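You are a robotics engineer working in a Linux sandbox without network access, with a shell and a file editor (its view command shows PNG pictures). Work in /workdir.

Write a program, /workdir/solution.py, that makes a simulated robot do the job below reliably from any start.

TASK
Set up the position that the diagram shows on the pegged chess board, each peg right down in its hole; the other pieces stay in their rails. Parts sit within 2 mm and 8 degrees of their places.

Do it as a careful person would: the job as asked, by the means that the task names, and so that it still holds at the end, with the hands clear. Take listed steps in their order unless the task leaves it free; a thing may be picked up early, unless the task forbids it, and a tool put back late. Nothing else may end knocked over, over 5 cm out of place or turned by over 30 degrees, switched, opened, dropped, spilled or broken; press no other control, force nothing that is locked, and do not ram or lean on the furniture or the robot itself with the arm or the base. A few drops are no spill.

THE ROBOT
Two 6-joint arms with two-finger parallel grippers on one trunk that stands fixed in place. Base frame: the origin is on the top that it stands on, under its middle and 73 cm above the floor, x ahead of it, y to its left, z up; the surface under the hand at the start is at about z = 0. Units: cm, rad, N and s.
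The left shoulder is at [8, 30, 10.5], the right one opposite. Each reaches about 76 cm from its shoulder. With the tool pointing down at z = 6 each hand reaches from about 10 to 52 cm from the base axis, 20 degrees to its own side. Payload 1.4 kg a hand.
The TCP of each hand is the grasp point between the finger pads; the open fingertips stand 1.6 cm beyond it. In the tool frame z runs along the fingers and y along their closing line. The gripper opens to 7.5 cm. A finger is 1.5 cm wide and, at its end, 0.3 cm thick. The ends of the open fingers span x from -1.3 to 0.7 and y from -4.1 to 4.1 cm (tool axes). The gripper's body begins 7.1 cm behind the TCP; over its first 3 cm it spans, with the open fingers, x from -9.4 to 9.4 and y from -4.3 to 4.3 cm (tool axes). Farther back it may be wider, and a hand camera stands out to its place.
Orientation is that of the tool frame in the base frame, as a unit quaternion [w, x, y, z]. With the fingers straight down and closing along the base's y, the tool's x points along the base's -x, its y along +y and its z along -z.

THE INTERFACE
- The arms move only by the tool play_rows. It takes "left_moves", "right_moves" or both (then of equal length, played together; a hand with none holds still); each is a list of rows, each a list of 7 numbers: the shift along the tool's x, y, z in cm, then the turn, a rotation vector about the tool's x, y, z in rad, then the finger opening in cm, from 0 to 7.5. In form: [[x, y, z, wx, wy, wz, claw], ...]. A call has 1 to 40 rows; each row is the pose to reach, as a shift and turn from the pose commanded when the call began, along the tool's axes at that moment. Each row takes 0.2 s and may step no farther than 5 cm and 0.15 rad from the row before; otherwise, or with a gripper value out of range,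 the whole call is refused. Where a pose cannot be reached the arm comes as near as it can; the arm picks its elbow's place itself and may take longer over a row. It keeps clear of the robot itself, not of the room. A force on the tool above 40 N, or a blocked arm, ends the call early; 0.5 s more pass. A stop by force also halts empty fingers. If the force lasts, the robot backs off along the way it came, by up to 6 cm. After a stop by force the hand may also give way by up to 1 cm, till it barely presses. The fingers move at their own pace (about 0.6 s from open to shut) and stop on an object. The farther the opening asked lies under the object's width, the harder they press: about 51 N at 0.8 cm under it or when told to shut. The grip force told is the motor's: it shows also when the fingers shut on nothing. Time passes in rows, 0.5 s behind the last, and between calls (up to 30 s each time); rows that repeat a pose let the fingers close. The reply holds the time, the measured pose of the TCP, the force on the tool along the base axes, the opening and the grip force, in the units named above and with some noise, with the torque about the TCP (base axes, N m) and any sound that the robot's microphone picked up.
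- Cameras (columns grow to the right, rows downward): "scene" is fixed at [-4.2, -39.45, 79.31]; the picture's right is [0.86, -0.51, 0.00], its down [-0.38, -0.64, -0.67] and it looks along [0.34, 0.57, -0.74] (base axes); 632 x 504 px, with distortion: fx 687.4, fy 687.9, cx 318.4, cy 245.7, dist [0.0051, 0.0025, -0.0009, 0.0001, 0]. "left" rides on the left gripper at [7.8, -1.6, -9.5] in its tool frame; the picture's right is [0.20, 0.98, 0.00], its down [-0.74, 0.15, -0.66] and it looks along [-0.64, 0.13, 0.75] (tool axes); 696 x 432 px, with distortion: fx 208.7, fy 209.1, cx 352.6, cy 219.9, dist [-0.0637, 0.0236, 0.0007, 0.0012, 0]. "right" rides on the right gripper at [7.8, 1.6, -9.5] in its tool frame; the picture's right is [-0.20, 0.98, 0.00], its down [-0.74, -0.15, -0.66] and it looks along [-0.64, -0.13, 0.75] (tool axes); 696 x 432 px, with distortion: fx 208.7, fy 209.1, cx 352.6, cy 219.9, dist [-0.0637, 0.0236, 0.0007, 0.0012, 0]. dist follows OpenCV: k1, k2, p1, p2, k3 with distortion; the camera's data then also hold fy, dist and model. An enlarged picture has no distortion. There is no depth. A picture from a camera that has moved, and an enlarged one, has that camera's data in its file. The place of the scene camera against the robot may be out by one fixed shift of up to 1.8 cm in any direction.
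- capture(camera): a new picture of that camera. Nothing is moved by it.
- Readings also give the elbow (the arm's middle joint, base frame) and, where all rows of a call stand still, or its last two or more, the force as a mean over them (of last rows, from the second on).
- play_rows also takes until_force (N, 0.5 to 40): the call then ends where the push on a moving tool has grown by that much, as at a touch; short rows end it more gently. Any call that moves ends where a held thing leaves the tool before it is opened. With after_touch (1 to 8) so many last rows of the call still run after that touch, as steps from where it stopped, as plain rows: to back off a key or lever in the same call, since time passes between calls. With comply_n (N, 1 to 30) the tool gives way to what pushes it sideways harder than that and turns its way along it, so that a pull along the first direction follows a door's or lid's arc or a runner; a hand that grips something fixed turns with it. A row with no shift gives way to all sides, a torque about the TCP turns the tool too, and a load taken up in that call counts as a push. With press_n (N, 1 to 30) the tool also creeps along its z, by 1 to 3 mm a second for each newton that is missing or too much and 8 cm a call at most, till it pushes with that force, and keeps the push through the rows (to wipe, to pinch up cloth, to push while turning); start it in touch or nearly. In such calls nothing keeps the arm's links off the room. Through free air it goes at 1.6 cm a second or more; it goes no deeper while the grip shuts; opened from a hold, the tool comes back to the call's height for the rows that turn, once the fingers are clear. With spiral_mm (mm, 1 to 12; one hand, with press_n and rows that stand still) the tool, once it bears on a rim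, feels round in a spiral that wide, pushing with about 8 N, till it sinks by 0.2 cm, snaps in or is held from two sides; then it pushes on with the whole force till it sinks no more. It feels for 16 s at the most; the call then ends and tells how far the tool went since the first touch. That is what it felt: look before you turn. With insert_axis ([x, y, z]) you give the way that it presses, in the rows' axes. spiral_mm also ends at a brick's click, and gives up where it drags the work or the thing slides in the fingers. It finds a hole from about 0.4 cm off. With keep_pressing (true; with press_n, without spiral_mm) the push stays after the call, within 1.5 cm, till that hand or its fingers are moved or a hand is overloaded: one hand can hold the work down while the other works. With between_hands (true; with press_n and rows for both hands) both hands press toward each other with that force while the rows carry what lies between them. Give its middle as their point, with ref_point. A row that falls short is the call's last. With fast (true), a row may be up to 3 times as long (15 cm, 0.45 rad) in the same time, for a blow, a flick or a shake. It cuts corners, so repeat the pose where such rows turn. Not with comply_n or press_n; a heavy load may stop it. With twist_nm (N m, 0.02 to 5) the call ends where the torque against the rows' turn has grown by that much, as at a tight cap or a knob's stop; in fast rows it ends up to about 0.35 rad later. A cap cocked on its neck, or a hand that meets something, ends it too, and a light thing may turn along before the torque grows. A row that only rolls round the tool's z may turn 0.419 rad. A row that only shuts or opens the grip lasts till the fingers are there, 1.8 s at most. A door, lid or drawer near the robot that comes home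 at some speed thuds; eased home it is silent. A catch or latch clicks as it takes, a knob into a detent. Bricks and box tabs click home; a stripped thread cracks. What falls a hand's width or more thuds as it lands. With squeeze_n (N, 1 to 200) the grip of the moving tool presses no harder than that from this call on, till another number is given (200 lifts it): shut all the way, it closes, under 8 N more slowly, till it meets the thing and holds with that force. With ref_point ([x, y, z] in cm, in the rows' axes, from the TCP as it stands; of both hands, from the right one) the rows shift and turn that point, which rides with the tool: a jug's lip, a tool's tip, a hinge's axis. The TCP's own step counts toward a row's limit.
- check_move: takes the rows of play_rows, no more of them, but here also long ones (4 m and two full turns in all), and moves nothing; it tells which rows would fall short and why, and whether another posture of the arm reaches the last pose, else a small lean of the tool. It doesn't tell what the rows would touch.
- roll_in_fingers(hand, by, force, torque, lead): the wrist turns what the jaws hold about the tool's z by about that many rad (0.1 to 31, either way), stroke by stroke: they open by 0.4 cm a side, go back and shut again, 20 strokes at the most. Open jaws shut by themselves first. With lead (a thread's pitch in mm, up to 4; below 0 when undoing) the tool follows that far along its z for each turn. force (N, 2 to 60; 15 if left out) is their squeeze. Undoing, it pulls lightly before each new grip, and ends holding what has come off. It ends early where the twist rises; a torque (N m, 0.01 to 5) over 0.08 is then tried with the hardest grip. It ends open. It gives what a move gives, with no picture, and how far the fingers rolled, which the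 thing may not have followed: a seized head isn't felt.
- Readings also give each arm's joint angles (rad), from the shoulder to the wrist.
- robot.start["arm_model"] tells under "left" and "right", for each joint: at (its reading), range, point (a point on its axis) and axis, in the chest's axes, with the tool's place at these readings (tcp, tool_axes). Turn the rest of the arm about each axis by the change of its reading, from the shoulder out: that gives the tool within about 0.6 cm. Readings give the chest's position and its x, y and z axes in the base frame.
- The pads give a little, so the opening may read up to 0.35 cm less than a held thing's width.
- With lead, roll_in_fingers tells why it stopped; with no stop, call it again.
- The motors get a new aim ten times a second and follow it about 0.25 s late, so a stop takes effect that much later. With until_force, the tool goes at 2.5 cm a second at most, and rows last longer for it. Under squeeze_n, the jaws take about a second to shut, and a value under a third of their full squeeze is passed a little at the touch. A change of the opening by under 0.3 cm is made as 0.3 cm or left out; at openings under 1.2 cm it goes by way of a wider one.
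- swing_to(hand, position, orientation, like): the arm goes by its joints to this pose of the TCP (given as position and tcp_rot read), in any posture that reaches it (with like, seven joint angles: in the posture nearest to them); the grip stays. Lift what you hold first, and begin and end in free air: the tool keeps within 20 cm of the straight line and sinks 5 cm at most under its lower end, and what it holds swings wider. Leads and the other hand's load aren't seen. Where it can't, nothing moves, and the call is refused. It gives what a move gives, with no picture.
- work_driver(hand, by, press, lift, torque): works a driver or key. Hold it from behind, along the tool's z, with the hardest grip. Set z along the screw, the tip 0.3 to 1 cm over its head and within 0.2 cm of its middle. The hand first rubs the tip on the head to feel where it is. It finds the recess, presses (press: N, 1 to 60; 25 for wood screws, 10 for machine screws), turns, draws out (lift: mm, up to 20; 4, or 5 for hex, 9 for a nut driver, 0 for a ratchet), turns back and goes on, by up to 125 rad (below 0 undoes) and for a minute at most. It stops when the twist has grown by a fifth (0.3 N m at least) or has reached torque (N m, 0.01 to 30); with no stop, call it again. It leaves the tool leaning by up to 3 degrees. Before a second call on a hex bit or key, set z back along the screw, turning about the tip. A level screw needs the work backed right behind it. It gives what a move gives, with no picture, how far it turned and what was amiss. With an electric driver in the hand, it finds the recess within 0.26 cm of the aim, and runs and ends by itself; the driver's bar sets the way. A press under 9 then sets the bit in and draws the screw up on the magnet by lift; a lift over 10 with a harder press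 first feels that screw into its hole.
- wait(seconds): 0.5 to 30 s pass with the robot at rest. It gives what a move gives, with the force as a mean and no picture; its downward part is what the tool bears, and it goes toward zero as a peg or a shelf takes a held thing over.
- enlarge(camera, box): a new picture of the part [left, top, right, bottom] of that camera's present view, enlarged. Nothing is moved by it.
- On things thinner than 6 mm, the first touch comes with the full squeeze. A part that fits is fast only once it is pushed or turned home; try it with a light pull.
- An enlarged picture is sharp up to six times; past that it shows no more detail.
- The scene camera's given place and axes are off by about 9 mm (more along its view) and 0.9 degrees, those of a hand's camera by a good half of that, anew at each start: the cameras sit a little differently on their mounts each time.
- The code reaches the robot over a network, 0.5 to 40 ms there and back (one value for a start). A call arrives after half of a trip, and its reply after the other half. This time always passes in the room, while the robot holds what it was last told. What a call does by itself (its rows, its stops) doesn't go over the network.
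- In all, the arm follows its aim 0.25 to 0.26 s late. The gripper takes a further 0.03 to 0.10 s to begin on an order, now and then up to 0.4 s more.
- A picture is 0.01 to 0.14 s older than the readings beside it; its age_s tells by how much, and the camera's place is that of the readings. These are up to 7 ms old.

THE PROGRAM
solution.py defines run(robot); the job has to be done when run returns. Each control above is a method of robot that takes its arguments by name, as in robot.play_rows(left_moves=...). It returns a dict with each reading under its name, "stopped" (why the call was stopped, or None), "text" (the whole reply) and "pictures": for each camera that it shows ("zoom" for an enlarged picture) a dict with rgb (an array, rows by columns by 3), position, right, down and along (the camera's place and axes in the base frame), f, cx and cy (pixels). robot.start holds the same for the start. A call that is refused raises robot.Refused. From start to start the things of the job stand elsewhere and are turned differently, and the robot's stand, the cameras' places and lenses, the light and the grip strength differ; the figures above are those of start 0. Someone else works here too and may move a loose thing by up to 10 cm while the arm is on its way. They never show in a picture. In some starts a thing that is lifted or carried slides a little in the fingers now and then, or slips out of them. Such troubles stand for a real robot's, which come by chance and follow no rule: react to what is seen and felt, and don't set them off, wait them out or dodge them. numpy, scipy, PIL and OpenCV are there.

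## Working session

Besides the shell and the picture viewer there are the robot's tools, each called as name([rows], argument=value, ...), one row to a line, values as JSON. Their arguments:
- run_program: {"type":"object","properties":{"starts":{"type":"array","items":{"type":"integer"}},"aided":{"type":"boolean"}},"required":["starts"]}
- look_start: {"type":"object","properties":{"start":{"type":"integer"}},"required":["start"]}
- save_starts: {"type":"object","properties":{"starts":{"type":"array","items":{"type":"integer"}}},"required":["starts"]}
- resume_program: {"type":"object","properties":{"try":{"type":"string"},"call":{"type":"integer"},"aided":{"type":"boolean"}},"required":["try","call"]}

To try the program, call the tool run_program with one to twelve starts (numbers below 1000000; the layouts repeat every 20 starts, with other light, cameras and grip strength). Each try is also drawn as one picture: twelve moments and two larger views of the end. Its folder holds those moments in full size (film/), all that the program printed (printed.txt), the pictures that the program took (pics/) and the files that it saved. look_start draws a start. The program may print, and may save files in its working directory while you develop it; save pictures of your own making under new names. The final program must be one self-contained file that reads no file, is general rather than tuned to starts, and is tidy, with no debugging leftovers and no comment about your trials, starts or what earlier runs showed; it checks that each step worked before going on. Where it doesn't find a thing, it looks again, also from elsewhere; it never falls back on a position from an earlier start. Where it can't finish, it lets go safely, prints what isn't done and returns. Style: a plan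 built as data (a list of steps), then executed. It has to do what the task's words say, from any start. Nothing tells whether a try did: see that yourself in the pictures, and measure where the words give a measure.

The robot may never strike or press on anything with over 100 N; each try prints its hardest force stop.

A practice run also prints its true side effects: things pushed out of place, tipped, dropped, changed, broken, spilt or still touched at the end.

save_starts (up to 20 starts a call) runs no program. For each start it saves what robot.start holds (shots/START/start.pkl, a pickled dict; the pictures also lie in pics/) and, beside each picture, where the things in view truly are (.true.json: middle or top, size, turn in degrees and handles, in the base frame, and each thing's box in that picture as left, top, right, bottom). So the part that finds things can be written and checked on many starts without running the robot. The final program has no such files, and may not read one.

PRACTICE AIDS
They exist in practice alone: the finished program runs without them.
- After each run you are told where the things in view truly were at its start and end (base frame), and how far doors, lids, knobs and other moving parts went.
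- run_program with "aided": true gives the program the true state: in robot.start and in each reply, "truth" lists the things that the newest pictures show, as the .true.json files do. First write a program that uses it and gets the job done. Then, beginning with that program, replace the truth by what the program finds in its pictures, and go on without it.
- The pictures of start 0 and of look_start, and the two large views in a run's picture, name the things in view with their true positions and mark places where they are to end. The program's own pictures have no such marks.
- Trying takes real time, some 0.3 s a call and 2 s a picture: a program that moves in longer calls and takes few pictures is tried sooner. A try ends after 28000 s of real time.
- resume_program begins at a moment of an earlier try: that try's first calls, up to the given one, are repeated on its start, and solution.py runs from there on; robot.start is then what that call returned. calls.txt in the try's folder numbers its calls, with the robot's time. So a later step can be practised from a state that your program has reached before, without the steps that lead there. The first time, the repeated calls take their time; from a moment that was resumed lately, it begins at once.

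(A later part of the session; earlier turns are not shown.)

```bash
cd /workdir/dev && cat p3_checker.py p4_arm.py
```

```text
# ---------------------------------------------------------------- checker patterns (board and diagram)

Checker = namedtuple("Checker", "pose points")


def crossings(flat, radius):
    """Strength and phase (twice the bearing of the light squares) of checker crossings in a flattened picture."""
    r = int(np.ceil(radius))
    x, y = np.mgrid[-r:r + 1, -r:r + 1].astype(np.float32)
    d, a = np.hypot(x, y), np.arctan2(y, x)
    w = np.clip(radius + .5 - d, 0, 1) * np.clip(d / (.4 * radius), 0, 1)
    unseen = cv2.dilate(np.isnan(flat).astype(np.uint8), (w > 0).astype(np.uint8)) > 0
    flat = np.nan_to_num(flat)

    def mean(image, k):
        return cv2.filter2D(image, -1, (w * k / w.sum()).astype(np.float32))

    second = mean(flat, np.cos(2 * a)) + 1j * mean(flat, np.sin(2 * a))
    first = np.hypot(mean(flat, np.cos(a)), mean(flat, np.sin(a)))
    level = mean(flat, 1)
    spread = np.sqrt(np.maximum(mean(flat * flat, 1) - level ** 2, 0))
    strength = (abs(second) - first) / (spread + .03 * level + 1) * np.pi / 2
    return np.where(unseen, -1, strength), second / (abs(second) + 1e-6)


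def fit_plane(pic, pose, points, pixels):
    fit = least_squares(lambda m: (pic.project(apply(nudged(pose, m), points)) - pixels).ravel(), np.zeros(6),
                        loss="soft_l1", f_scale=0.4, x_scale=[.05] * 3 + [1] * 3, max_nfev=40)
    return nudged(pose, fit.x), norm(fit.fun.reshape(-1, 2), axis=1)


def seen_crossings(pic, pose, pitch, reach, span=3, n=30):
    """The crossings that lie within `reach` squares of where the pose has them: {lattice index: place}."""
    xs = np.arange(-(span + 1) * n, (span + 1) * n + 1) * pitch / n
    flat = cv2.GaussianBlur(pic.sample(apply(pose, plane_grid(xs, xs)), pic.grey), (0, 0), .7)
    strength, phase = crossings(flat, .3 * n)
    flat, r, found = np.nan_to_num(flat), int(np.ceil(reach * n)), {}
    for i, j in product(range(-span, span + 1), repeat=2):
        top, left = (i + span + 1) * n - r, (j + span + 1) * n - r
        window = np.s_[top:top + 2 * r + 1, left:left + 2 * r + 1]
        score = np.where((-1) ** (i + j) * phase[window].imag > .7, strength[window], -1)
        a, b = np.unravel_index(score.argmax(), score.shape)
        if score[a, b] > .5:
            spot = np.array([[[b + left, a + top]]], np.float32)
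            cv2.cornerSubPix(flat, spot, (n // 6, n // 6), (-1, -1), (3, 20, .01))
            if norm(spot[0, 0] - (b + left, a + top)) < 2:
                found[i, j] = np.array([*(spot[0, 0, ::-1] / n - span - 1) * pitch, 0])
    return found


def refine_checker(pic, pose, pitch, reaches=(.3, .1, .06)):
    """Pull a close guess of a checker's pose in the camera's frame onto its inner crossings."""
    for reach in reaches:
        found = seen_crossings(pic, pose, pitch, reach)
        if len(found) < 7:
            return None
        points = np.array([(i * pitch, j * pitch, 0) for i, j in found])
        pixels = pic.project(apply(pose, list(found.values())))
        pose, miss = fit_plane(pic, pose, points, pixels)
        good = miss < max(.5, 3 * np.median(miss))
        if good.sum() < 7 or np.linalg.svd(points[good] - points[good].mean(0))[1][1] < pitch:
            return None
        pose, miss = fit_plane(pic, pose, points[good], pixels[good])
    return Checker(pose, points[good]) if np.median(miss) < .8 else None


def plain_nodes(pic, pose, pitch, covers, span=3):
    """Which crossings of a lattice are in the picture, large enough to be seen and not hidden."""
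    nodes = plane_grid(*[np.arange(-span, span + 1.0)] * 2) * pitch
    pixels, ahead, aside = (pic.project(apply(pose, nodes + d)) for d in ((0, 0, 0), (pitch, 0, 0), (0, pitch, 0)))
    width = np.linalg.svd(np.stack([ahead - pixels, aside - pixels], -1), compute_uv=False)[..., 1]
    return in_sight(pic, pixels, covers, 10) & (width > 7)


def lattice_scores(pic, pose, pitch, covers):
    """How well the eight by eight squares fit when they are slid by whole squares: {slide: score}."""
    found = seen_crossings(pic, pose, pitch, .12, span=9, n=18)
    votes = np.where(plain_nodes(pic, pose, pitch, covers, span=9), -.35, 0)
    for i, j in found:
        votes[i + 9, j + 9] = 1
    return {(i, j): votes[i + 6:i + 13, j + 6:j + 13].sum()
            for i, j in product(range(-6, 7), repeat=2) if (i + j) % 2 == 0}


def grow_lattice(spots, phases, seed, n):
    """The crossings that form one lattice with the seed: {lattice index: number of the spot}."""
    bearing = (np.angle(phases[seed]) / 2 + np.pi / 2) % (np.pi / 2) - np.pi / 4
    offsets = spots - spots[seed]
    distance, like = norm(offsets, axis=1), (phases * phases[seed].conj()).real
    first = (0, 0) if (phases[seed] * np.exp(-2j * bearing)).imag > 0 else (1, 0)
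    nodes = {first: seed}
    for k, step in enumerate(np.eye(2, dtype=int)):
        along = offsets @ [np.cos(bearing + k * np.pi / 2), np.sin(bearing + k * np.pi / 2)]
        near = np.flatnonzero((abs(along) > .93 * distance) & (abs(distance / n - 1.1) < .5) & (like < -.6))
        if not len(near):
            return nodes
        best = near[distance[near].argmin()]
        nodes[tuple(first + step * int(np.sign(along[best])))] = best
    for _ in range(12):
        index, places = np.array(list(nodes), float), spots[list(nodes.values())]
        for node in {(i + a, j + b) for i, j in nodes for a, b in product((-1, 0, 1), repeat=2)} - set(nodes):
            w = 1 / (.3 + ((index - node) ** 2).sum(1, keepdims=True))
            guess = np.linalg.lstsq(w * np.column_stack([np.ones(len(w)), index - node]), w * places, rcond=None)[0][0]
            miss = norm(spots - guess, axis=1)
            k = miss.argmin()
            if miss[k] < .2 * n and like[k] * (-1) ** ((sum(node) + sum(first)) % 2) > .5 and k not in nodes.values():
                nodes[node] = k
        if len(nodes) == len(index):
            break
    return nodes


def lattices(pic, rough, pitch, tilt):
    """Poses of the lattices that lie near a rough plane and are turned by under 45 degrees in it."""
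    n = 16
    xs = np.arange(-15 * n, 15 * n) * pitch / n
    strength, phase = crossings(pic.sample(apply(rough, plane_grid(xs, xs)), pic.grey), .3 * n)
    spots = np.argwhere((strength > .45) & (strength == maximum_filter(strength, n // 2)))
    spots = spots[np.argsort(-strength[tuple(spots.T)])][:400]
    taken = set()
    for seed in range(min(len(spots), 80)):
        nodes = {} if seed in taken else grow_lattice(spots, phase[tuple(spots.T)], seed, n)
        if len(nodes) < 8:
            continue
        taken |= set(nodes.values())
        index = np.array(list(nodes), float)
        index -= 2 * np.round(index.mean(0) / 2)
        places = xs[spots[list(nodes.values())]]
        shape = np.linalg.lstsq(np.column_stack([index, np.ones(len(index))]), places, rcond=None)[0]
        pose = rough @ frame(turn(UP * yaw_of(shape.T)), [*shape[2], 0])
        flat = ((0, 0), (0, 1))
        pose, _ = fit_plane(pic, pose, np.pad(index * pitch, flat), pic.project(apply(rough, np.pad(places, flat))))
        if pose[:3, 2] @ rough[:3, 2] > np.cos(np.radians(tilt)):
            yield pose


def find_checker(pic, rough, pitch, covers=(), tilt=12, trust=0):
    """Find a checker near a rough pose in the camera's frame; `trust` favours the place that this pose gives it."""
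    close = refine_checker(pic, rough, pitch) if trust else None
    best = 9, None
    for pose in [*lattices(pic, rough, pitch, tilt), *([close.pose] if close else [])]:
        ranked = []
        for slide, score in lattice_scores(pic, pose, pitch, covers).items():
            slid = pose @ frame(None, [slide[0] * pitch, slide[1] * pitch, 0])
            away = norm(inv(slid)[:2, 3] - inv(rough)[:2, 3]) / pitch
            ranked.append((score + trust * np.exp(-away ** 4 * 2), slid))
        ranked.sort(key=lambda entry: -entry[0])
        if ranked[0][0] > max(ranked[1][0] + 2, best[0]):
            best = ranked[0]
    return None if best[1] is None else refine_checker(pic, best[1], pitch)


# ---------------------------------------------------------------- the diagram

# How far each printed figure reaches to the left and right of its square's middle, row by row from the top.
GLYPH_SIZE = 48
GLYPHS = {
    "pawn": [[3, 4, 4, 7, 8, 8, 7, 9, 12, 14, 15, 16, 16]] * 2,
    "rook": [[15, 15, 12, 11, 10, 10, 10, 10, 10, 11, 12, 14, 15]] * 2,
    "knight": [[0, 10, 11, 11, 12, 13, 14, 14, 14, 13, 10, 10, 10], [0, 2, 3, 5, 8, 10, 12, 13, 13, 14, 14, 15, 15]],
    "bishop": [[3, 5, 4, 7, 8, 9, 7, 6, 6, 6, 8, 10, 12]] * 2,
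    "queen": [[5, 11, 18, 18, 16, 15, 14, 13, 12, 12, 12, 12, 12]] * 2,
    "king": [[2, 4, 4, 14, 17, 18, 18, 18, 16, 13, 12, 12, 12]] * 2,
}


def diagram_points(squares):
    """The corners of these squares in the diagram's frame."""
    return np.vstack([SQUARES[name] / PITCH + box_points((-.5, .5), (-.5, .5), (0,)) for name in squares]) * DIAGRAM_PITCH


def read_glyph(patch):
    """(colour, kind) for the upright picture of a square, () if it is empty and None if it is unclear."""
    inner = patch[3:-6, 3:-3]
    half = inner.shape[1] // 2
    shade = (inner + 10) / (np.median(inner[:, [0, 1, -2, -1]], (0, 1)) + 10)
    marks = abs(shade - 1).mean(-1) > .13
    if marks.mean() < .04:
        return ()
    rows = marks.reshape(-1, 3, 2 * half).sum(1) >= 2
    reach = (half - np.array([rows.argmax(1), rows[:, ::-1].argmax(1)])) * rows.any(1)
    (miss, kind), (next_miss, _) = sorted((abs(reach - glyph).mean(), kind) for kind, glyph in GLYPHS.items())[:2]
    columns = np.arange(-half, half)
    body = np.repeat((columns >= -reach[0, :, None]) & (columns < reach[1, :, None]), 3, 0)
    if miss > 2.5 or miss > .7 * next_miss:
        return None
    log("    glyph", kind, "%.1f %.1f %.2f" % (miss, next_miss, np.percentile(shade.mean(-1)[body], 70)))  #D
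    return "white" if np.percentile(shade.mean(-1)[body], 70) > .87 else "black", kind


def read_squares(pic, diagram, covers):
    """What the squares that a picture shows clearly hold: {square: (colour, kind) or ()}."""
    xs = (.5 - (np.arange(GLYPH_SIZE) + .5) / GLYPH_SIZE) * DIAGRAM_PITCH
    found = {}
    for name, middle in SQUARES.items():
        points = apply(diagram, plane_grid(xs, xs) + middle * DIAGRAM_PITCH / PITCH)
        if in_sight(pic, pic.project(points[::8, ::8]), covers, 8).all():
            found[name] = read_glyph(np.nan_to_num(pic.sample(points, pic.rgb)))
    return {name: content for name, content in found.items() if content is not None}


# ---------------------------------------------------------------- the arms

JOINT_FRICTION = np.array([.009, .012, .017, .016, .013, .015])  # how far a joint trails its aim, rad
JOINT_STIFFNESS = np.array([80, 80, 80, 10, 10, 10])  # N m per rad


class Kinematics:
    def __init__(self, start, side):
        model = start["arm_model"][side]
        self.used = [i for i, axis in enumerate(model["axis"]) if norm(axis) > .5]
        self.at, self.range, self.points, axes = (np.array(model[k])[self.used] for k in ("at", "range", "point", "axis"))
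        self.axes = axes / norm(axes, axis=1, keepdims=True)
        self.chest = frame(np.array(start["chest axes"]).T, start["chest position"])
        self.tool = frame(Rotation.from_matrix(np.array(model["tool_axes"]).T).as_matrix(), model["tcp"])
        self.foot = apply(self.chest, self.points[0])
        upper, fore = np.diff(self.points[1:4], axis=0)
        self.range[2, 0] = self.at[2] - np.arccos(upper @ fore / norm(upper) / norm(fore)) + .1

    def forward(self, q):
        """The tool's pose, and its shift and turn for each joint."""
        pose, lines = self.chest, []
        for point, axis, angle in zip(self.points, self.axes, q - self.at):
            lines.append((apply(pose, point), pose[:3, :3] @ axis))
            rot = turn(axis * angle)
            pose = pose @ frame(rot, point - rot @ point)
        pose = pose @ self.tool
        at, along = np.array(lines).transpose(1, 0, 2)
        return pose, np.vstack([np.cross(along, pose[:3, 3] - at).T, along.T])

    def bearing(self, point):
        return np.arctan2(point[1] - self.foot[1], point[0] - self.foot[0])

    def outward(self, pose, by):
        bearing = self.bearing(pose[:3, 3])
        return frame(None, (by * np.cos(bearing), by * np.sin(bearing), 0)) @ pose

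    def solve(self, goal, q=None, spare=0.0):
        """Joint angles for a tool pose that keep `spare` rad from the joints' ends, or None."""
        if q is None:
            q = np.r_[self.bearing(goal[:3, 3]) * self.axes[0, 2], self.at[1:]]
        weight = np.array([1, 1, 1, 20, 20, 20])
        for _ in range(25):
            pose, jac = self.forward(q)
            miss = weight * np.r_[goal[:3, 3] - pose[:3, 3], turn_of(goal @ inv(pose))]
            if norm(miss) < .005:
                return q
            jac = jac * weight[:, None]
            step = np.linalg.solve(jac.T @ jac + .5 * np.eye(6), jac.T @ miss)
            q = np.clip(q + step / max(1, abs(step).max() / .5), self.range[:, 0] + spare, self.range[:, 1] - spare)
        return None


class Arm:
    """Moves one arm by its own readings, making up for the friction in its joints."""

    def __init__(self, robot, side):
        self.robot, self.side, self.kin = robot, side, Kinematics(robot.start, side)
        self.friction = np.array([JOINT_FRICTION, JOINT_FRICTION])  # backward and forward
        self.note(robot.start)
        self.aim, self.opening = self.pose, 7.5

    def note(self, reply):
        w, x, y, z = reply[f"{self.side}_tcp_rot"]
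        self.pose = frame(Rotation.from_quat([x, y, z, w]).as_matrix(), reply[f"{self.side}_position"])
        self.width = reply[f"{self.side}_grip_width"]
        rough = np.array(reply[f"{self.side}_joint angles"])[self.kin.used]
        fine = self.kin.solve(self.pose, rough, -.05)
        self.q = rough if fine is None else fine
        dev_note(self, reply)  #D

    def finish(self, reply, aim):
        self.aim = aim
        self.note(reply)
        if reply["stopped"] or "out of reach" in reply["text"]:
            self.aim = self.pose
            raise Trouble(f"the {self.side} arm stopped short ({reply['stopped'] or 'out of reach'})")

    def rows(self, aims):
        steps = [inv(self.aim) @ aim for aim in aims]
        return {f"{self.side}_moves": [[*step[:3, 3].tolist(), *turn_of(step).tolist(), self.opening] for step in steps]}

    def send(self, aims, rest=1):
        """Command these poses one after the other, and rest for some rows at the last."""
        path = [self.aim]
        for aim in aims:
            path += between(path[-1], aim, 4.5, .14)
        path = path[1:] + path[-1:] * rest
        for k in range(0, len(path), 40):
            self.finish(self.robot.play_rows(**self.rows(path[k:k + 40])), path[k:k + 40][-1])

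    def pin_aim(self):
        """Rows count from the commanded pose, which no reading tells; a swing to it makes it known."""
        x, y, z, w = Rotation.from_matrix(self.aim[:3, :3]).as_quat().tolist()
        reply = self.robot.swing_to(hand=self.side, position=self.aim[:3, 3].tolist(), orientation=[w, x, y, z])
        self.finish(reply, self.aim)

    def grip(self, opening, squeeze=40):
        self.opening = opening
        self.finish(self.robot.play_rows(**self.rows([self.aim] * 3), squeeze_n=squeeze), self.aim)

    def clasp(self):
        """Shut the fingers softly, so that they don't flick a piece away, and then firmly."""
        self.grip(0, 10)
        self.grip(0)

    def lead(self):
        """How far the joints' aims are ahead of them."""
        aims = self.kin.solve(self.aim, self.q, -.05)
        return np.zeros(6) if aims is None else aims - self.q

    def follow(self, path, rest=2):
        q, lead, aims = self.q, np.clip(self.lead(), -self.friction[0], self.friction[1]), []
        for pose in path:
            last, q = q, self.kin.solve(pose, q, .035)
            if q is None:
                raise Trouble(f"the {self.side} arm can't reach")
            needed = np.where(q > last, self.friction[1], -self.friction[0])
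            lead = lead + (needed - lead) * np.minimum(abs(q - last) / .004, 1)
            aims.append(self.kin.forward(q + lead)[0])
        self.send(aims, rest)

    def settle(self, goal, point, slack):
        """Bring a point of the tool to where the goal has it, moving only the joints that are worth stirring."""
        slack = np.r_[slack, slack, 1.5 * slack, .015, .015, .03]
        trace = []  #D
        for _ in range(8):
            jac = self.kin.forward(self.q)[1]
            jac = np.vstack([jac[:3] + np.cross(jac[3:].T, self.pose[:3, :3] @ point).T, jac[3:]]) / slack[:, None]
            miss = np.r_[apply(goal, point) - apply(self.pose, point), turn_of(goal @ inv(self.pose))] / slack
            trace.append(round(float(norm(miss)), 1))  #D
            choices = [np.linalg.pinv(jac * use) @ miss * use for use in product((0, 1), repeat=6)]
            step = min(choices, key=lambda s: norm(miss - jac @ s) ** 2 + norm(jac * (s != 0) * .002) ** 2)
            if norm(miss) < 1.3 or not step.any():
                break
            way, sign, before = ((step > 0).astype(int), np.arange(6)), np.sign(step), self.q
            idle = np.clip(self.lead(), -.6 * self.friction[0], .6 * self.friction[1])
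            aims = before + np.where(step != 0, step + sign * self.friction[way], idle)
            self.send([self.kin.forward(aims)[0]])
            moved = (self.q - before) * sign > .0012
            felt = np.where(moved, (self.friction[way] + (aims - self.q) * sign) / 2, self.friction[way] + .002)
            self.friction[way] = np.where(step != 0, np.clip(felt, .002, .032), self.friction[way])
        log("      settle", trace)  #D

    def bear_down(self, goal, force):
        """Aim for a pose and add what the soft joints need to push straight down there with this force (N)."""
        q = self.kin.solve(goal, self.q)
        if q is None:
            raise Trouble(f"the {self.side} arm can't reach")
        give = self.kin.forward(q)[1][2] * -force / 100 / JOINT_STIFFNESS
        lead = np.clip(self.lead(), -self.friction[0], self.friction[1])
        self.send(between(self.aim, self.kin.forward(q + lead + give)[0], .5, .03), 2)

    def relax(self):
        """Take the aim back to where the arm is, so that it presses on nothing."""
        self.send(between(self.aim, self.kin.forward(self.q + np.diff(self.friction, axis=0)[0] / 2)[0], 1, .05))
```

```bash
cd /workdir/dev && cat p5_hand.py p6_plan.py
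```

```text
# ---------------------------------------------------------------- hands that steer by their cameras

@dataclass(eq=False)
class Piece:
    colour: str
    kind: str
    pose: np.ndarray
    hole: str
    facing: float  # its turn about the upright at the start
    troubles: int = 0

    @property
    def dark(self):
        return self.colour == "black"

    def __str__(self):
        return f"the {self.colour} {self.kind}"


def standing(hole, yaw=0.0):
    return frame(turn(UP * yaw), HOLES[hole])


def fingertips_at(point, heading, lean):
    rot = tool_rot(heading, lean)
    return frame(rot, point - rot @ FINGERTIP)


class Hand(Arm):
    """An arm whose places are those of its true fingers in the board's frame."""

    def __init__(self, robot, side):
        super().__init__(robot, side)
        self.sign = SIDES[side]
        self.lens = Picture(robot.start["pictures"][side])
        self.mount = inv(self.lens.pose) @ self.kin.chest @ self.kin.tool  # the read tool in the camera's frame
        self.fingers = self.mount  # the true one
        self.piece = self.held = None  # what it holds, and its pose in the tool's frame
        self.failures = []  # places at which something went wrong
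        self.assume(frame(None, (35, 0, BOARD_TOP)))

    def assume(self, board):
        self.board, self.twist, self.fixes = board, board[:3, :3], []

    @property
    def place(self):
        return frame(self.twist.T @ self.pose[:3, :3], apply(inv(self.board), self.pose[:3, 3]))

    @property
    def view(self):
        """The board in the camera's frame."""
        return self.fingers @ inv(self.place)

    def reading_at(self, place):
        return frame(self.twist @ place[:3, :3], apply(self.board, place[:3, 3]))

    def post(self, position, heading, lean):
        """The place for a pose that is given in the base frame for the left hand, mirrored for the right one."""
        position = apply(inv(self.board), np.multiply(position, (1, self.sign, 1)))
        return frame(self.twist.T @ tool_rot(heading * self.sign, lean), position)

    def locate(self, place):
        """Tie the present readings to a seen place. Their errors in place and in turn are kept apart."""
        twist = self.pose[:3, :3] @ place[:3, :3].T
        moved = norm(place[:3, 3] - self.place[:3, 3]) > 3.5 or abs(yaw_of(twist @ self.twist.T)) > .12
        log("    look", self.side, "tip", apply(place, FINGERTIP), "jump", place[:3, 3] - self.place[:3, 3], np.degrees(turn_of(twist @ self.twist.T)), "F", self.force, "w", self.width)  #D
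        self.fixes = ([] if moved else self.fixes[-30:]) + [(complex(*place[:2, 3]), complex(*self.pose[:2, 3]))]
        seen, read = (np.array(self.fixes) - np.mean(self.fixes, 0)).T
        level = turn(UP * np.angle(np.vdot(seen, read) + 100 * np.exp(1j * yaw_of(twist))))
        self.board, self.twist = frame(level, self.pose[:3, 3] - level @ place[:3, 3]), twist
        return moved

    def reaches(self, place, reserve=1.5):
        """Whether the arm gets there with some cm in hand, outward and upward."""
        goal = self.reading_at(place)
        q = self.kin.solve(raised(self.kin.outward(goal, reserve), reserve / 2), None, .08)
        return q is not None and self.kin.solve(goal, q, .08) is not None

    def clears_body(self, place):
        """Whether the arm can go straight down to a place, and a little nearer, without meeting the robot's body."""
        goal = self.kin.outward(self.reading_at(place), -1.2)
        rows = self.rows([raised(goal, height) for height in (7, 3.5, -.5)])
        return "robot's body" not in self.robot.check_move(**rows)["text"]

    def move(self, *places, step=2.5):
        path = [self.place]
        for place in places:
            path += between(path[-1], place, step)
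        self.follow([self.reading_at(place) for place in path[1:]])

    def adjust(self, place, point, slack):
        self.settle(self.reading_at(place), point, slack)

    def covers(self, pic, opening=None):
        """What the gripper hides in a picture."""
        opening = opening or self.width
        return hulls_of(pic, finger_parts(opening, FINGER[:3]) + finger_parts(opening, FINGER[2:]) + [PALM], self.fingers)

    def body(self, opening, kind=None, held=None):
        """Points on the gripper and on what it holds, in the tool's frame."""
        points = gripper_points(opening, inv(self.fingers)[:3, 3])
        return points if kind is None else np.vstack([points, apply(held, np.vstack(piece_parts(kind, True))[::5])])

    def vantage(self, points, headings, distances, elevations, leans):
        """The place in reach from which the camera has most of these points in plain sight; of equals the first."""
        covers, ranked = self.covers(self.lens), []
        for heading, elevation, distance, lean in product(headings, elevations, distances, leans):
            rot = tool_rot(heading, lean)
            eye = points.mean(0) - distance * tool_rot(heading, 90 - elevation)[:, 2]
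            place = frame(rot, eye - rot @ inv(self.fingers)[:3, 3])
            pixels = self.lens.project(apply(self.fingers @ inv(place), points))
            ranked.append((in_sight(self.lens, pixels, covers, 18).sum(), place))
        for _, place in sorted(ranked, key=lambda entry: -entry[0]):
            if apply(place, FINGERTIP)[2] > 7 and self.reaches(place) and self.clears_body(place):
                return place
        raise Trouble(f"the {self.side} hand reaches no place to look from")

    def picture(self, data):
        pic = Picture(data)
        self.pose = pic.pose @ self.mount
        dev_pic(self, data)  #D
        return pic

    def capture(self):
        return self.picture(self.robot.capture(camera=self.side)["pictures"][self.side])

    def close_up(self, points, margin):
        """An enlarged picture of points in the camera's frame, with a margin in cm."""
        pixels, size = self.lens.project(points), self.lens.size
        spare = margin * self.lens.f / max(points[:, 2].min(), 5)
        low, high = pixels.min(0) - spare, pixels.max(0) + spare
        span = size * np.clip(((high - low) / size).max(), 1 / 5, 1)
        corner = np.clip((low + high - span) / 2, 0, size - span)
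        reply = self.robot.enlarge(camera=self.side, box=np.r_[corner, corner + span].astype(int).tolist())
        return self.picture(reply["pictures"]["zoom"])

    def see_board(self, trust):
        """The hand's place as a new picture shows it, or None."""
        pic = self.capture()
        found = find_checker(pic, self.view, PITCH, self.covers(pic), trust=trust)
        log("    crossings", found and len(found.points))  #D
        return None if found is None else inv(found.pose) @ self.fingers

    def find_fingers(self):
        """Measure where the open fingers are in the camera's frame; tells how much that changed, or None."""
        tips = finger_parts(self.width, FINGER[:3])
        pic = self.close_up(apply(self.fingers, np.vstack(tips)), 1.6)
        ray = apply(self.fingers, FINGERTIP) / norm(apply(self.fingers, FINGERTIP))
        guesses = [frame(None, ray * depth) @ self.fingers for depth in np.arange(-3.5, 3.5, .1)]
        covers = hulls_of(pic, finger_parts(self.width, FINGER[2:]), self.fingers)
        guess = max(search_outline(pic, tips, guesses, False, 2, covers), key=lambda match: match.support).pose
        covers = hulls_of(pic, finger_parts(self.width, FINGER[2:]), guess)
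        fingers = fit_outline(pic, tips, guess, False, [.01] * 3 + [.6] * 3, covers)[0]
        support = min(search_outline(pic, [tip], [fingers], False, 0, covers)[0].support for tip in tips)
        change = inv(self.fingers) @ fingers
        log("  fingers", self.side, change[:3, 3], np.degrees(turn_of(change)), "support %.2f" % support)  #D
        dev_fit(pic, tips, fingers, covers, f"fingers {support:.2f}")  #D
        if support < PLAIN:
            return None
        place = self.place @ change
        self.fingers, self.fixes = fingers, []
        self.locate(place)
        return norm(change[:3, 3])


# ---------------------------------------------------------------- planning

Step = namedtuple("Step", "action side details", defaults=((),))
Move = namedtuple("Move", "cost side piece held hole yaw")

OPENING = 3.4
HEADINGS = range(-120, 121, 15)
LEAN_COSTS = {15: .6, 22: 0, 28: 0, 35: 0}
TURN_COSTS = {"knight": 12, "king": 5}


def apart(yaw, other):
    return abs((yaw - other + np.pi) % (2 * np.pi) - np.pi)


class Obstacles:
    """The pieces and the card, to keep clear of."""

    def __init__(self, poses, card):
        balls = [np.column_stack([apply(pose, piece_balls(piece.kind)[:, :3]), piece_balls(piece.kind)[:, 3]])
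                 for piece, pose in poses.items() if pose is not None]
        self.balls, self.card = np.vstack(balls + [[(0, 0, -99, 0)]]), card

    def gap(self, points):
        gap = (cdist(points, self.balls[:, :3]) - self.balls[:, 3]).min()
        return gap if self.card is None else min(gap, apply(inv(self.card), points)[:, 2].min())


def stance_cost(hand, place, spot, obstacles):
    """How awkward it is to work on a spot from a place, for reach, room and sight; infinite if it can't be done."""
    body = hand.body(OPENING)
    gap = min(obstacles.gap(apply(raised(place, height), body)) for height in (0, 1, 2, 3))
    if gap < .25 or not hand.reaches(raised(place, 3.5)) or not hand.reaches(place, 0):
        return np.inf
    view, reading = hand.fingers @ inv(place), hand.reading_at(place)
    sight = obstacles.gap(np.linspace(inv(view)[:3, 3], spot, 15))
    crossings_seen = plain_nodes(hand.lens, view, PITCH, hand.covers(hand.lens, OPENING)).sum()
    stretched = not hand.reaches(raised(place, 7))
    sideways = apart(yaw_of(reading) + np.pi, hand.kin.bearing(reading[:3, 3]))
    failures = sum(norm(other[:3, 3] - place[:3, 3]) < 2 and norm(turn_of(inv(other) @ place)) < .35
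                   for other in hand.failures)
    return (4 * np.exp(-gap / .5) + 2 * np.exp(-max(sight, 0) / .7) + 4 * np.exp(-crossings_seen / 9)
            + .7 * stretched + .3 * sideways ** 2 + 3 * failures)


def grip_cost(piece, askew):
    """A knight is best held between muzzle and mane, else squarely by its flat sides; any other grip turns it."""
    side_on = abs(np.sin(askew))
    return 0 if piece.kind != "knight" or side_on > .8 else 1 if side_on < .1 else np.inf


def best_move(hand, piece, pose, hole, obstacles):
    """The least awkward way for this hand to bring a piece from a pose to a hole, turning it little; or None."""
    yaw, spots, options = yaw_of(pose), (pose[:3, 3], HOLES[hole]), []
    if hand.piece is piece:
        for spin in np.radians(np.arange(-180, 180, 15)):
            cost = stance_cost(hand, standing(hole, yaw + spin) @ inv(hand.held), spots[1], obstacles)
            options.append((cost, hand.held, yaw + spin))
    for lean, lean_cost in () if hand.piece is piece else LEAN_COSTS.items():
        places = [{h: fingertips_at(spot + GRIP_HEIGHT[piece.kind] * UP, h, lean) for h in HEADINGS} for spot in spots]
        picks, puts = ({h: stance_cost(hand, place, spot, obstacles) for h, place in stances.items()}
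                       for spot, stances in zip(spots, places))
        for a, b in product(HEADINGS, repeat=2):
            cost = picks[a] + puts[b] + lean_cost + grip_cost(piece, yaw - np.radians(a))
            options.append((cost, inv(places[0][a]) @ pose, yaw + np.radians(b - a)))
    moves = [Move(cost + TURN_COSTS.get(piece.kind, 2) * apart(end, piece.facing), hand.side, piece, held, hole, end)
             for cost, held, end in options if cost < np.inf]
    blocked = []
    for move in sorted(moves, key=lambda move: move.cost):
        places = [end @ inv(move.held) for end in [standing(hole, move.yaw)] + [pose] * (hand.piece is not piece)]
        if not any(np.allclose(place, other, atol=1e-6) for place in places for other in blocked):
            if not (newly := [place for place in places if not hand.clears_body(place)]):
                return move
            blocked += newly
    return None


def route(hand, goal, body, obstacles, floor):
    """Places that lead up and across to above a goal, or None. They dip where the arm doesn't reach that high."""
    def clear(place, height, gap):
        points = apply(place, body)
        return points[:, 2].min() > height and obstacles.gap(points) > gap

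    line = [hand.place] + between(hand.place, goal, 2)
    for top in np.arange(min(line[0][2, 3], goal[2, 3]), 25, .5):
        way = [raised(place, max(top - place[2, 3], 0)) for place in line]
        if all(clear(place, floor, 1.7) for place in way):
            break
    for k, place in enumerate(way):
        way[k] = next((raised(place, -dip) for dip in np.arange(0, 12, .5) if hand.reaches(raised(place, -dip), 0)), None)
        if way[k] is None or not clear(way[k], 1.5, .8):
            return None
    return way
```

```bash
cd /workdir/dev && cat p7_job.py p8_run.py
```

```text
# ---------------------------------------------------------------- the job

# Places of the left hand (base frame) with heading and lean; the right hand's are their mirror images.
REST = ((33, 40, 20), 20, 25)
LOOKOUTS = [((30, 17, 19), -40, 20), ((30, 27, 19), -20, 20), ((28, 6, 19), -55, 22), ((23, 20, 19), -30, 20),
            ((38, 12, 19), -35, 28)]
CARD = frame(turn([0, -np.radians(60), 0]), (25, 0, 11))  # about where the diagram leans behind the board
PATIENCE = 7  # troubles after which a piece is given up

PREPARATION = [Step("rise", "left"), Step("rise", "right"), Step("rest", "right"),
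               Step("survey", "left"), Step("check_fingers", "left"), Step("read_diagram", "left"),
               Step("name_pieces", "left"), Step("rest", "left"),
               Step("survey", "right"), Step("check_fingers", "right"), Step("name_pieces", "right")]


class Job:
    def __init__(self, robot):
        self.hands = {side: Hand(robot, side) for side in SIDES}
        self.faults = (Trouble, robot.Refused, np.linalg.LinAlgError)
        self.pieces, self.wanted, self.card, self.active = [], {}, None, "left"

    # ---- plans

    def other(self, hand):
        return self.hands["right" if hand.side == "left" else "left"]

    def obstacles(self, without=None):
        return Obstacles({piece: piece.pose for piece in self.pieces if piece is not without}, self.card)

    def duties(self):
        """Pairs of a square and the piece that has yet to go there; None where there is no such piece."""
        free = [piece for piece in self.pieces if self.wanted.get(piece.hole) != (piece.colour, piece.kind)]
        free.sort(key=lambda piece: piece.hole is not None)
        for square, name in self.wanted.items():
            if not any(piece.hole == square and (piece.colour, piece.kind) == name for piece in self.pieces):
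                piece = next((piece for piece in free if (piece.colour, piece.kind) == name), None)
                free = [other for other in free if other is not piece]
                yield square, piece

    def moves_for(self, piece, square, poses):
        """One move, or two by way of a free square where no hand reaches both ends."""
        obstacles, pose = Obstacles({p: poses[p] for p in poses if p is not piece}, self.card), poses[piece]
        holder = [hand for hand in self.hands.values() if hand.piece is piece]
        hands = holder or sorted(self.hands.values(), key=lambda hand: -hand.sign * pose[1, 3])
        for hand in hands:
            if move := best_move(hand, piece, pose, square, obstacles):
                return [move]
        free = [name for name in SQUARES if name not in self.wanted and obstacles.gap(SQUARES[name][None]) > 2.5]
        middle = (pose[:3, 3] + SQUARES[square]) / 2 - (4, 0, 0)
        for relay in sorted(free, key=lambda name: norm(SQUARES[name] - middle))[:16:3]:
            first = best_move(hands[0], piece, pose, relay, obstacles)
            second = first and best_move(self.other(hands[0]), piece, standing(relay, first.yaw), square, obstacles)
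            if second:
                return [first, second]
        return []

    def plan(self):
        """The steps that are left. Each hand fills its far squares first, so that its view stays free."""
        def order(duty):
            square, piece = duty
            side = "left" if piece.pose[1, 3] > 0 else "right"
            return piece.hole is not None, piece.troubles > 2, side != active, SIDES[side] * SQUARES[square][1] - .4 * SQUARES[square][0]

        steps, active, poses = [], self.active, {piece: piece.pose for piece in self.pieces}
        duties = [(square, piece) for square, piece in self.duties()
                  if piece and piece.pose is not None and piece.troubles < PATIENCE]
        for square, piece in sorted(duties, key=order):
            for move in self.moves_for(piece, square, poses):
                log("plan", piece, move.side, move.hole, "cost %.1f lean %.0f" % (move.cost, np.degrees(np.arccos(-move.held[2, 2]))), np.degrees([yaw_of(p @ inv(move.held) @ frame(turn(UP * np.pi))) for p in (poses[piece], standing(move.hole, move.yaw))]))  #D
                if move.side != active:
                    steps += [Step("rest", active), Step("survey", move.side)]
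                actions = ["pick", "carry", "insert", "release"][self.hands[move.side].piece is piece:]
                steps += [Step(action, move.side, (move,)) for action in actions]
                active, poses[piece] = move.side, standing(move.hole, move.yaw)
        return steps

    # ---- getting about

    def look(self, hand, needed=True):
        place = hand.see_board(trust=4)
        if place is None and needed:
            raise Trouble(f"the {hand.side} camera lost the board")
        if place is not None and hand.locate(place):
            raise Trouble("the board is not where it was")
        return place is not None

    def go_over(self, hand, goal):
        """Travel to a safe height over a place, by way of a lookout if there is no straight way."""
        body, obstacles = hand.body(hand.width, hand.piece and hand.piece.kind, hand.held), self.obstacles(hand.piece)
        floor = 3.5 if hand.piece else 7.5
        for stop in (goal, hand.post(*LOOKOUTS[0]), goal):
            if way := route(hand, stop, body, obstacles, floor):
                start = hand.place
                hand.move(*[raised(start, h) for h in (.5, 1, 1.6) if h < way[0][2, 3] - start[2, 3]], *way)
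                if stop is goal:
                    return
        raise Trouble(f"the {hand.side} hand finds no free way")

    def rise(self, hand):
        hand.send(between(hand.pose, frame(tool_rot(0, 20), hand.pose[:3, 3] + (-2, 0, 6)), 2.5))
        hand.pin_aim()

    def rest(self, hand):
        self.go_over(hand, hand.post(*REST))

    # ---- finding out

    def survey(self, hand):
        for post in LOOKOUTS:
            self.go_over(hand, hand.post(*post))
            if (place := hand.see_board(trust=0)) is not None:
                hand.locate(place)
                if not self.other(hand).fixes or norm(hand.board[:3, 3] - self.other(hand).board[:3, 3]) > 5:
                    self.other(hand).assume(hand.board)
                return
        raise Trouble("the board is nowhere to be seen")

    def check_fingers(self, hand):
        """Measure the fingers against several backgrounds, till two measures agree."""
        changes = []
        for heading, lean in ((35, 25), (20, 30), (50, 22), (30, 15), (5, 25), (40, 35)):
            place = fingertips_at(np.array([0, 3 * hand.sign, 11]), -heading * hand.sign, lean)
            if hand.reaches(place):
                self.go_over(hand, place)
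                changes += [change for change in [hand.find_fingers()] if change is not None]
                if len(changes) > 1 and changes[-1] < .2:
                    return self.look(hand)
        raise Trouble(f"the {hand.side} fingers can't be made out")

    def read_diagram(self, hand):
        """Read the card in close-ups, from further sides while any square is unclear."""
        squares = {}
        for heading in (10, 22, 0, 30, -10):
            card = CARD if self.card is None else self.card
            unread = diagram_points(set(SQUARES) - set(squares))
            self.go_over(hand, hand.vantage(apply(card, unread), -hand.sign * (heading + np.array([0, 8, -8])),
                                            (44, 50, 38), (18, 12, 24), (52, 56, 60, 48, 44)))
            pic = hand.capture()
            found = find_checker(pic, hand.view @ card, DIAGRAM_PITCH, hand.covers(pic), tilt=35)
            self.card = inv(hand.view) @ found.pose if found else self.card
            for ranks in ("1234", "5678") if found else ():
                half = {square for square in SQUARES if square[1] in ranks}
                if half - set(squares):
                    pic = hand.close_up(apply(hand.view @ self.card, diagram_points(half)), 1.2)
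                    if close := refine_checker(pic, hand.view @ self.card, DIAGRAM_PITCH):
                        squares |= read_squares(pic, close.pose, hand.covers(pic))
            if len(squares) == len(SQUARES):
                self.wanted = {square: name for square, name in sorted(squares.items()) if name}
                print("The diagram shows:", ", ".join(f"{c} {k} {square}" for square, (c, k) in self.wanted.items()))
                return
        raise Trouble("the diagram can't be read")

    def name_pieces(self, hand):
        """Tell the pieces in this hand's rail by their outlines, from further sides while any is in doubt."""
        seats = RAILS[hand.side]
        points = np.array([[seat, seat + 6 * UP] for seat in seats.values()])
        guesses = [(kind, 0) for kind in PROFILES] + [("knight", k * np.pi / 2) for k in (1, 2, 3)]
        scores, shades = {hole: [] for hole in seats}, {hole: [] for hole in seats}
        for headings, elevations in (((80, 65, 50), (40, 45)), ((65, 50, 80), (30, 35)), ((50, 65, 80), (52, 47))):
            self.go_over(hand, hand.vantage(points.reshape(-1, 3), -hand.sign * np.array(headings), (19, 23, 27),
                                            elevations, (33, 26, 40, 20)))
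            self.look(hand)
            for part in (np.s_[:3], np.s_[3:]):
                pic = hand.close_up(apply(hand.view, points[part].reshape(-1, 3)), 1.5)
                for hole in list(seats)[part]:
                    shades[hole].append(shade_at(pic, hand.view, HOLES[hole]))
                    dark = shades[hole][-1] < DARK
                    scores[hole].append([likeness(pic, kind, hand.view @ standing(hole, yaw), dark) for kind, yaw in guesses])
            ranks = np.sort([np.mean(score, 0) for score in scores.values()])
            log("  rail", np.array([np.mean(score, 0) for score in scores.values()]), np.array(list(shades.values())).T)  #D
            if (ranks[:, -1] - ranks[:, -2] > .1).all():
                break
        self.pieces = [piece for piece in self.pieces if piece.hole not in seats]
        for hole, score in scores.items():
            kind, yaw = guesses[np.mean(score, 0).argmax()]
            if np.mean(score, 0).max() > .45:
                self.pieces.append(Piece("black" if np.mean(shades[hole]) < DARK else "white", kind, standing(hole, yaw), hole, yaw))
        log("  pieces", [str(p) for p in self.pieces])  #D

    def close_up(self, hand, piece, pose, margin):
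        """An enlarged picture of a piece at about this pose, and what hides parts of it there."""
        pic = hand.close_up(apply(hand.view @ pose, np.vstack(piece_parts(piece.kind, True))), margin)
        covers = hand.covers(pic)
        for other in self.pieces:
            if other is not piece and other.pose is not None:
                middle = apply(hand.view @ other.pose, 2 * UP)
                if 3 < middle[2] and norm(middle) < norm(apply(hand.view @ pose, 2 * UP)):
                    covers += hulls_of(pic, [np.vstack(piece_parts(other.kind))], hand.view @ other.pose)
        return pic, covers

    def measure(self, hand, piece, seat, reach, sigma):
        """The pose of a piece that stands within `reach` cm of a seat, or None."""
        pic, covers = self.close_up(hand, piece, seat, reach + .2)
        match = find_outline(pic, piece_parts(piece.kind), [hand.view @ seat], piece.dark, reach, sigma, covers)
        change = inv(seat) @ inv(hand.view) @ match.pose  #D
        log("    measure", piece, "support %.2f E %.1f" % match[1:], "at", (seat @ change)[:3, 3], "off", (seat @ change)[:3, 3] - seat[:3, 3], np.degrees(turn_of(change)))  #D
        dev_fit(pic, piece_parts(piece.kind), match.pose, covers, f"{piece.kind} {match.support:.2f} {match.evidence:.1f}")  #D
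        return inv(hand.view) @ match.pose if match.support > PLAIN else None

    def measure_held(self, hand, peg=True):
        """Measure how the piece lies in the fingers, and give its pose.

        Its distance from the camera is known better than its outline tells, unless it has slid or pivoted."""
        piece = hand.piece
        if hand.width < .5:
            raise Trouble(f"{piece} is out of the fingers")
        pic, covers = self.close_up(hand, piece, hand.place @ hand.held, .7)
        eye = inv(hand.fingers)[:3, 3]
        sightline = hand.fingers @ frame(turn([0, np.arctan2(-eye[0], -eye[2]), 0]))
        held = inv(sightline) @ hand.fingers @ hand.held
        parts = [apply(held, part) for part in piece_parts(piece.kind, peg)]
        tilts = [nudged(sightline, [0, 0, np.radians(tilt), 0, 0, 0]) for tilt in (0, -2, 2, -4, 4, -6, 6, -8, 8)]
        match = find_outline(pic, parts, tilts, piece.dark, .25, [.03, .03, .03, .2, .1, .03], covers)
        base = match.pose if match.support > PLAIN else sightline
        slides = [nudged(base, [0, np.radians(pivot), 0, 0, 0, depth])
                  for pivot, depth in product(range(-40, 41, 8), (-.6, 0, .6))]
        slid = find_outline(pic, parts, slides, piece.dark, 1.2, [.03, .1, .03, .4, .1, .4], covers, tries=3)
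        log("    held %.2f %.1f" % match[1:], (inv(sightline) @ match.pose)[:3, 3], np.degrees(turn_of(inv(sightline) @ match.pose)), "slid %.2f %.1f" % slid[1:], (inv(sightline) @ slid.pose)[:3, 3], np.degrees(turn_of(inv(sightline) @ slid.pose)), "w", hand.width)  #D
        if slid.evidence > match.evidence + (.7 if abs((inv(sightline) @ match.pose)[0, 3]) < .2 else 0):
            log("    SLID")  #D
            match = slid
        dev_fit(pic, parts, match.pose, covers, f"{piece.kind} {match.support:.2f} {match.evidence:.1f}")  #D
        if match.support < PLAIN:
            raise Trouble(f"{piece} can't be made out in the fingers")
        hand.held = inv(hand.fingers) @ match.pose @ held
        return hand.place @ hand.held

    # ---- moving a piece

    def sight(self, hand, piece, seat):
        """Fix the hand's place by the board or, where that is out of view, by the piece that stands before it."""
        by_board = self.look(hand, needed=False)
        reach = .5 if by_board else 1.8
        pose = self.measure(hand, piece, seat, reach, [.01 if by_board else .03] * 3 + [reach / 2] * 3)
        if pose is None:
            raise Trouble(f"{piece} is not in its hole")
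        if not by_board:
            hand.locate(frame(None, seat[:3, 3] - pose[:3, 3]) @ hand.place)

    def pick(self, hand, move):
        piece, seat = move.piece, move.piece.pose
        place = seat @ inv(move.held)
        if hand.opening != OPENING:
            hand.grip(OPENING)
        self.go_over(hand, place)
        self.sight(hand, piece, seat)
        entry = raised(place, piece_balls(piece.kind)[-1, 2] + .9 - GRIP_HEIGHT[piece.kind])
        hand.move(entry)
        hand.adjust(entry, FINGERTIP, .2)
        hand.move(place, step=1)
        for _ in range(3):
            hand.adjust(place, FINGERTIP, .1)
            self.sight(hand, piece, seat)
            miss = norm(apply(hand.place, FINGERTIP) - apply(place, FINGERTIP))
            if miss < .2:
                break
        if miss > .5:
            raise Trouble(f"the fingers don't get down to {piece}")
        hand.clasp()
        if not .6 < hand.width < 2.5:
            raise Trouble(f"the fingers missed {piece}")
        hand.piece, hand.held, piece.hole = piece, inv(hand.place) @ seat, None
        self.measure_held(hand, peg=False)

    def carry(self, hand, move):
        self.go_over(hand, raised(standing(move.hole, move.yaw), 2) @ inv(hand.held))
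        self.look(hand)
        self.measure_held(hand)

    def align(self, hand, seat):
        """Bring the peg's tip just over the hole."""
        hand.move(raised(seat, 1.9) @ inv(hand.held), step=1.5)
        hover = raised(seat, 1.2)
        for slack in (.1, .12, .12, .16, .2, .2):
            self.look(hand)
            miss = apply(self.measure_held(hand), PEG_TIP) - apply(hover, PEG_TIP)
            log("    peg miss", miss)  #D
            if norm(miss[:2]) < slack and miss[2] < .25:
                return
            hand.adjust(hover @ inv(hand.held), apply(hand.held, PEG_TIP), .06)

    def press_in(self, hand, seat, forces):
        """Lower the peg and press it home, harder while it stands proud; tells whether it went in."""
        for force in forces:
            goal = seat @ inv(hand.held)
            hand.move(goal, step=.25)
            log("    lowered", (hand.place @ hand.held)[:3, 3] - seat[:3, 3], hand.force)  #D
            hand.bear_down(hand.reading_at(goal), force)
            log("    pressed", force, (hand.place @ hand.held)[:3, 3] - seat[:3, 3], np.degrees(turn_of(inv(goal) @ hand.place)), hand.force)  #D
            hand.relax()
            self.look(hand)
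            pose = self.measure_held(hand, peg=False)
            height = self.height_of(hand, pose, seat)
            log("    height %.2f" % height)  #D
            if not .15 < height < .65:
                break
        return height < .3 and norm(pose[:3, 3] - seat[:3, 3]) < .5 and pose[2, 2] > .99

    @staticmethod
    def learn_from_touch(hand):
        """A peg that missed its hole stands on the board, which tells its distance from the camera."""
        eye, tip = inv(hand.view)[:3, 3], apply(hand.place @ hand.held, PEG_TIP)
        if abs(tip[2]) < .4:
            hand.held = inv(hand.place) @ frame(None, (tip - eye) * tip[2] / (eye[2] - tip[2])) @ hand.place @ hand.held

    def insert(self, hand, move):
        seat = standing(move.hole, move.yaw)
        for _ in range(4):
            self.align(hand, seat)
            if self.press_in(hand, seat, (3, 7, 14)):
                return
            self.learn_from_touch(hand)
            hand.move(raised(hand.place, 1.3), step=.5)
        raise Trouble(f"the peg of {move.piece} doesn't go into {move.hole}")

    def release(self, hand, move):
        piece, seat = move.piece, standing(move.hole, move.yaw)
        for force in (8, 16, None):
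            hand.grip(OPENING)
            hand.piece, piece.hole, piece.pose = None, move.hole, seat
            self.look(hand)
            pose = self.measure(hand, piece, seat, .6, [.03, .03, .05, .04, .04, .3])
            height = np.inf if pose is None else self.height_of(hand, pose, seat)
            log("  released", piece, "height %.2f" % height)  #D
            if height < .12:
                return
            if pose is None or not force:
                raise Trouble(f"{piece} is not right down in {move.hole}")
            hand.clasp()
            hand.piece, hand.held = piece, inv(hand.place) @ raised(seat, height)
            self.press_in(hand, seat, [force])

    @staticmethod
    def height_of(hand, pose, seat):
        """How high a piece stands in its hole: where the camera's ray to its foot passes the hole's axis."""
        eye = inv(hand.view)[:3, 3]
        ray = pose[:3, 3] - eye
        return eye[2] + ray[2] * ((seat[:2, 3] - eye[:2]) @ ray[:2]) / (ray[:2] @ ray[:2]) - seat[2, 3]

    # ---- running

    def execute(self, steps):
        """Do the steps till one goes wrong; tells whether all worked."""
        for step in steps:
            log("STEP", step.action, step.side, *[f"{m.piece} {m.hole}" for m in step.details])  #D
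            self.active, hand = step.side, self.hands[step.side]
            try:
                getattr(self, step.action)(hand, *step.details)
            except self.faults as trouble:
                print(f"Trouble in step '{step.action}': {trouble}")
                log("TROUBLE", trouble)  #D
                for move in step.details:
                    move.piece.troubles += 1
                hand.failures.append(hand.place)
                if step.action not in ("get_clear", "survey"):
                    self.execute([Step("get_clear", step.side), Step("survey", step.side)])
                return False
        return True

    def get_clear(self, hand):
        if hand.piece and hand.width < .5:
            hand.piece.pose, hand.piece = None, None
        hand.relax()
        if not hand.piece:
            hand.grip(max(OPENING, hand.width))
        for height in (9, 7, 5):
            place = raised(hand.place, max(height - apply(hand.place, FINGERTIP)[2], 0))
            if hand.reaches(place, 0):
                hand.move(place, step=1)
                break
        hand.pin_aim()


def run(robot):
    robot = Spy(robot)  #D
    job = Job(robot)
    try:  #D
      if all(any(job.execute([step]) for _ in range(3)) for step in PREPARATION):
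        for _ in range(25):
            steps = job.plan()
            if not steps or job.execute(steps):
                break
      job.execute([Step("rest", job.active)])
    except Exception:  #D
        traceback.print_exc()  #D
    for square, piece in job.duties():
        print("Not done:", *job.wanted[square], "on", square)
    dev_end()  #D
```

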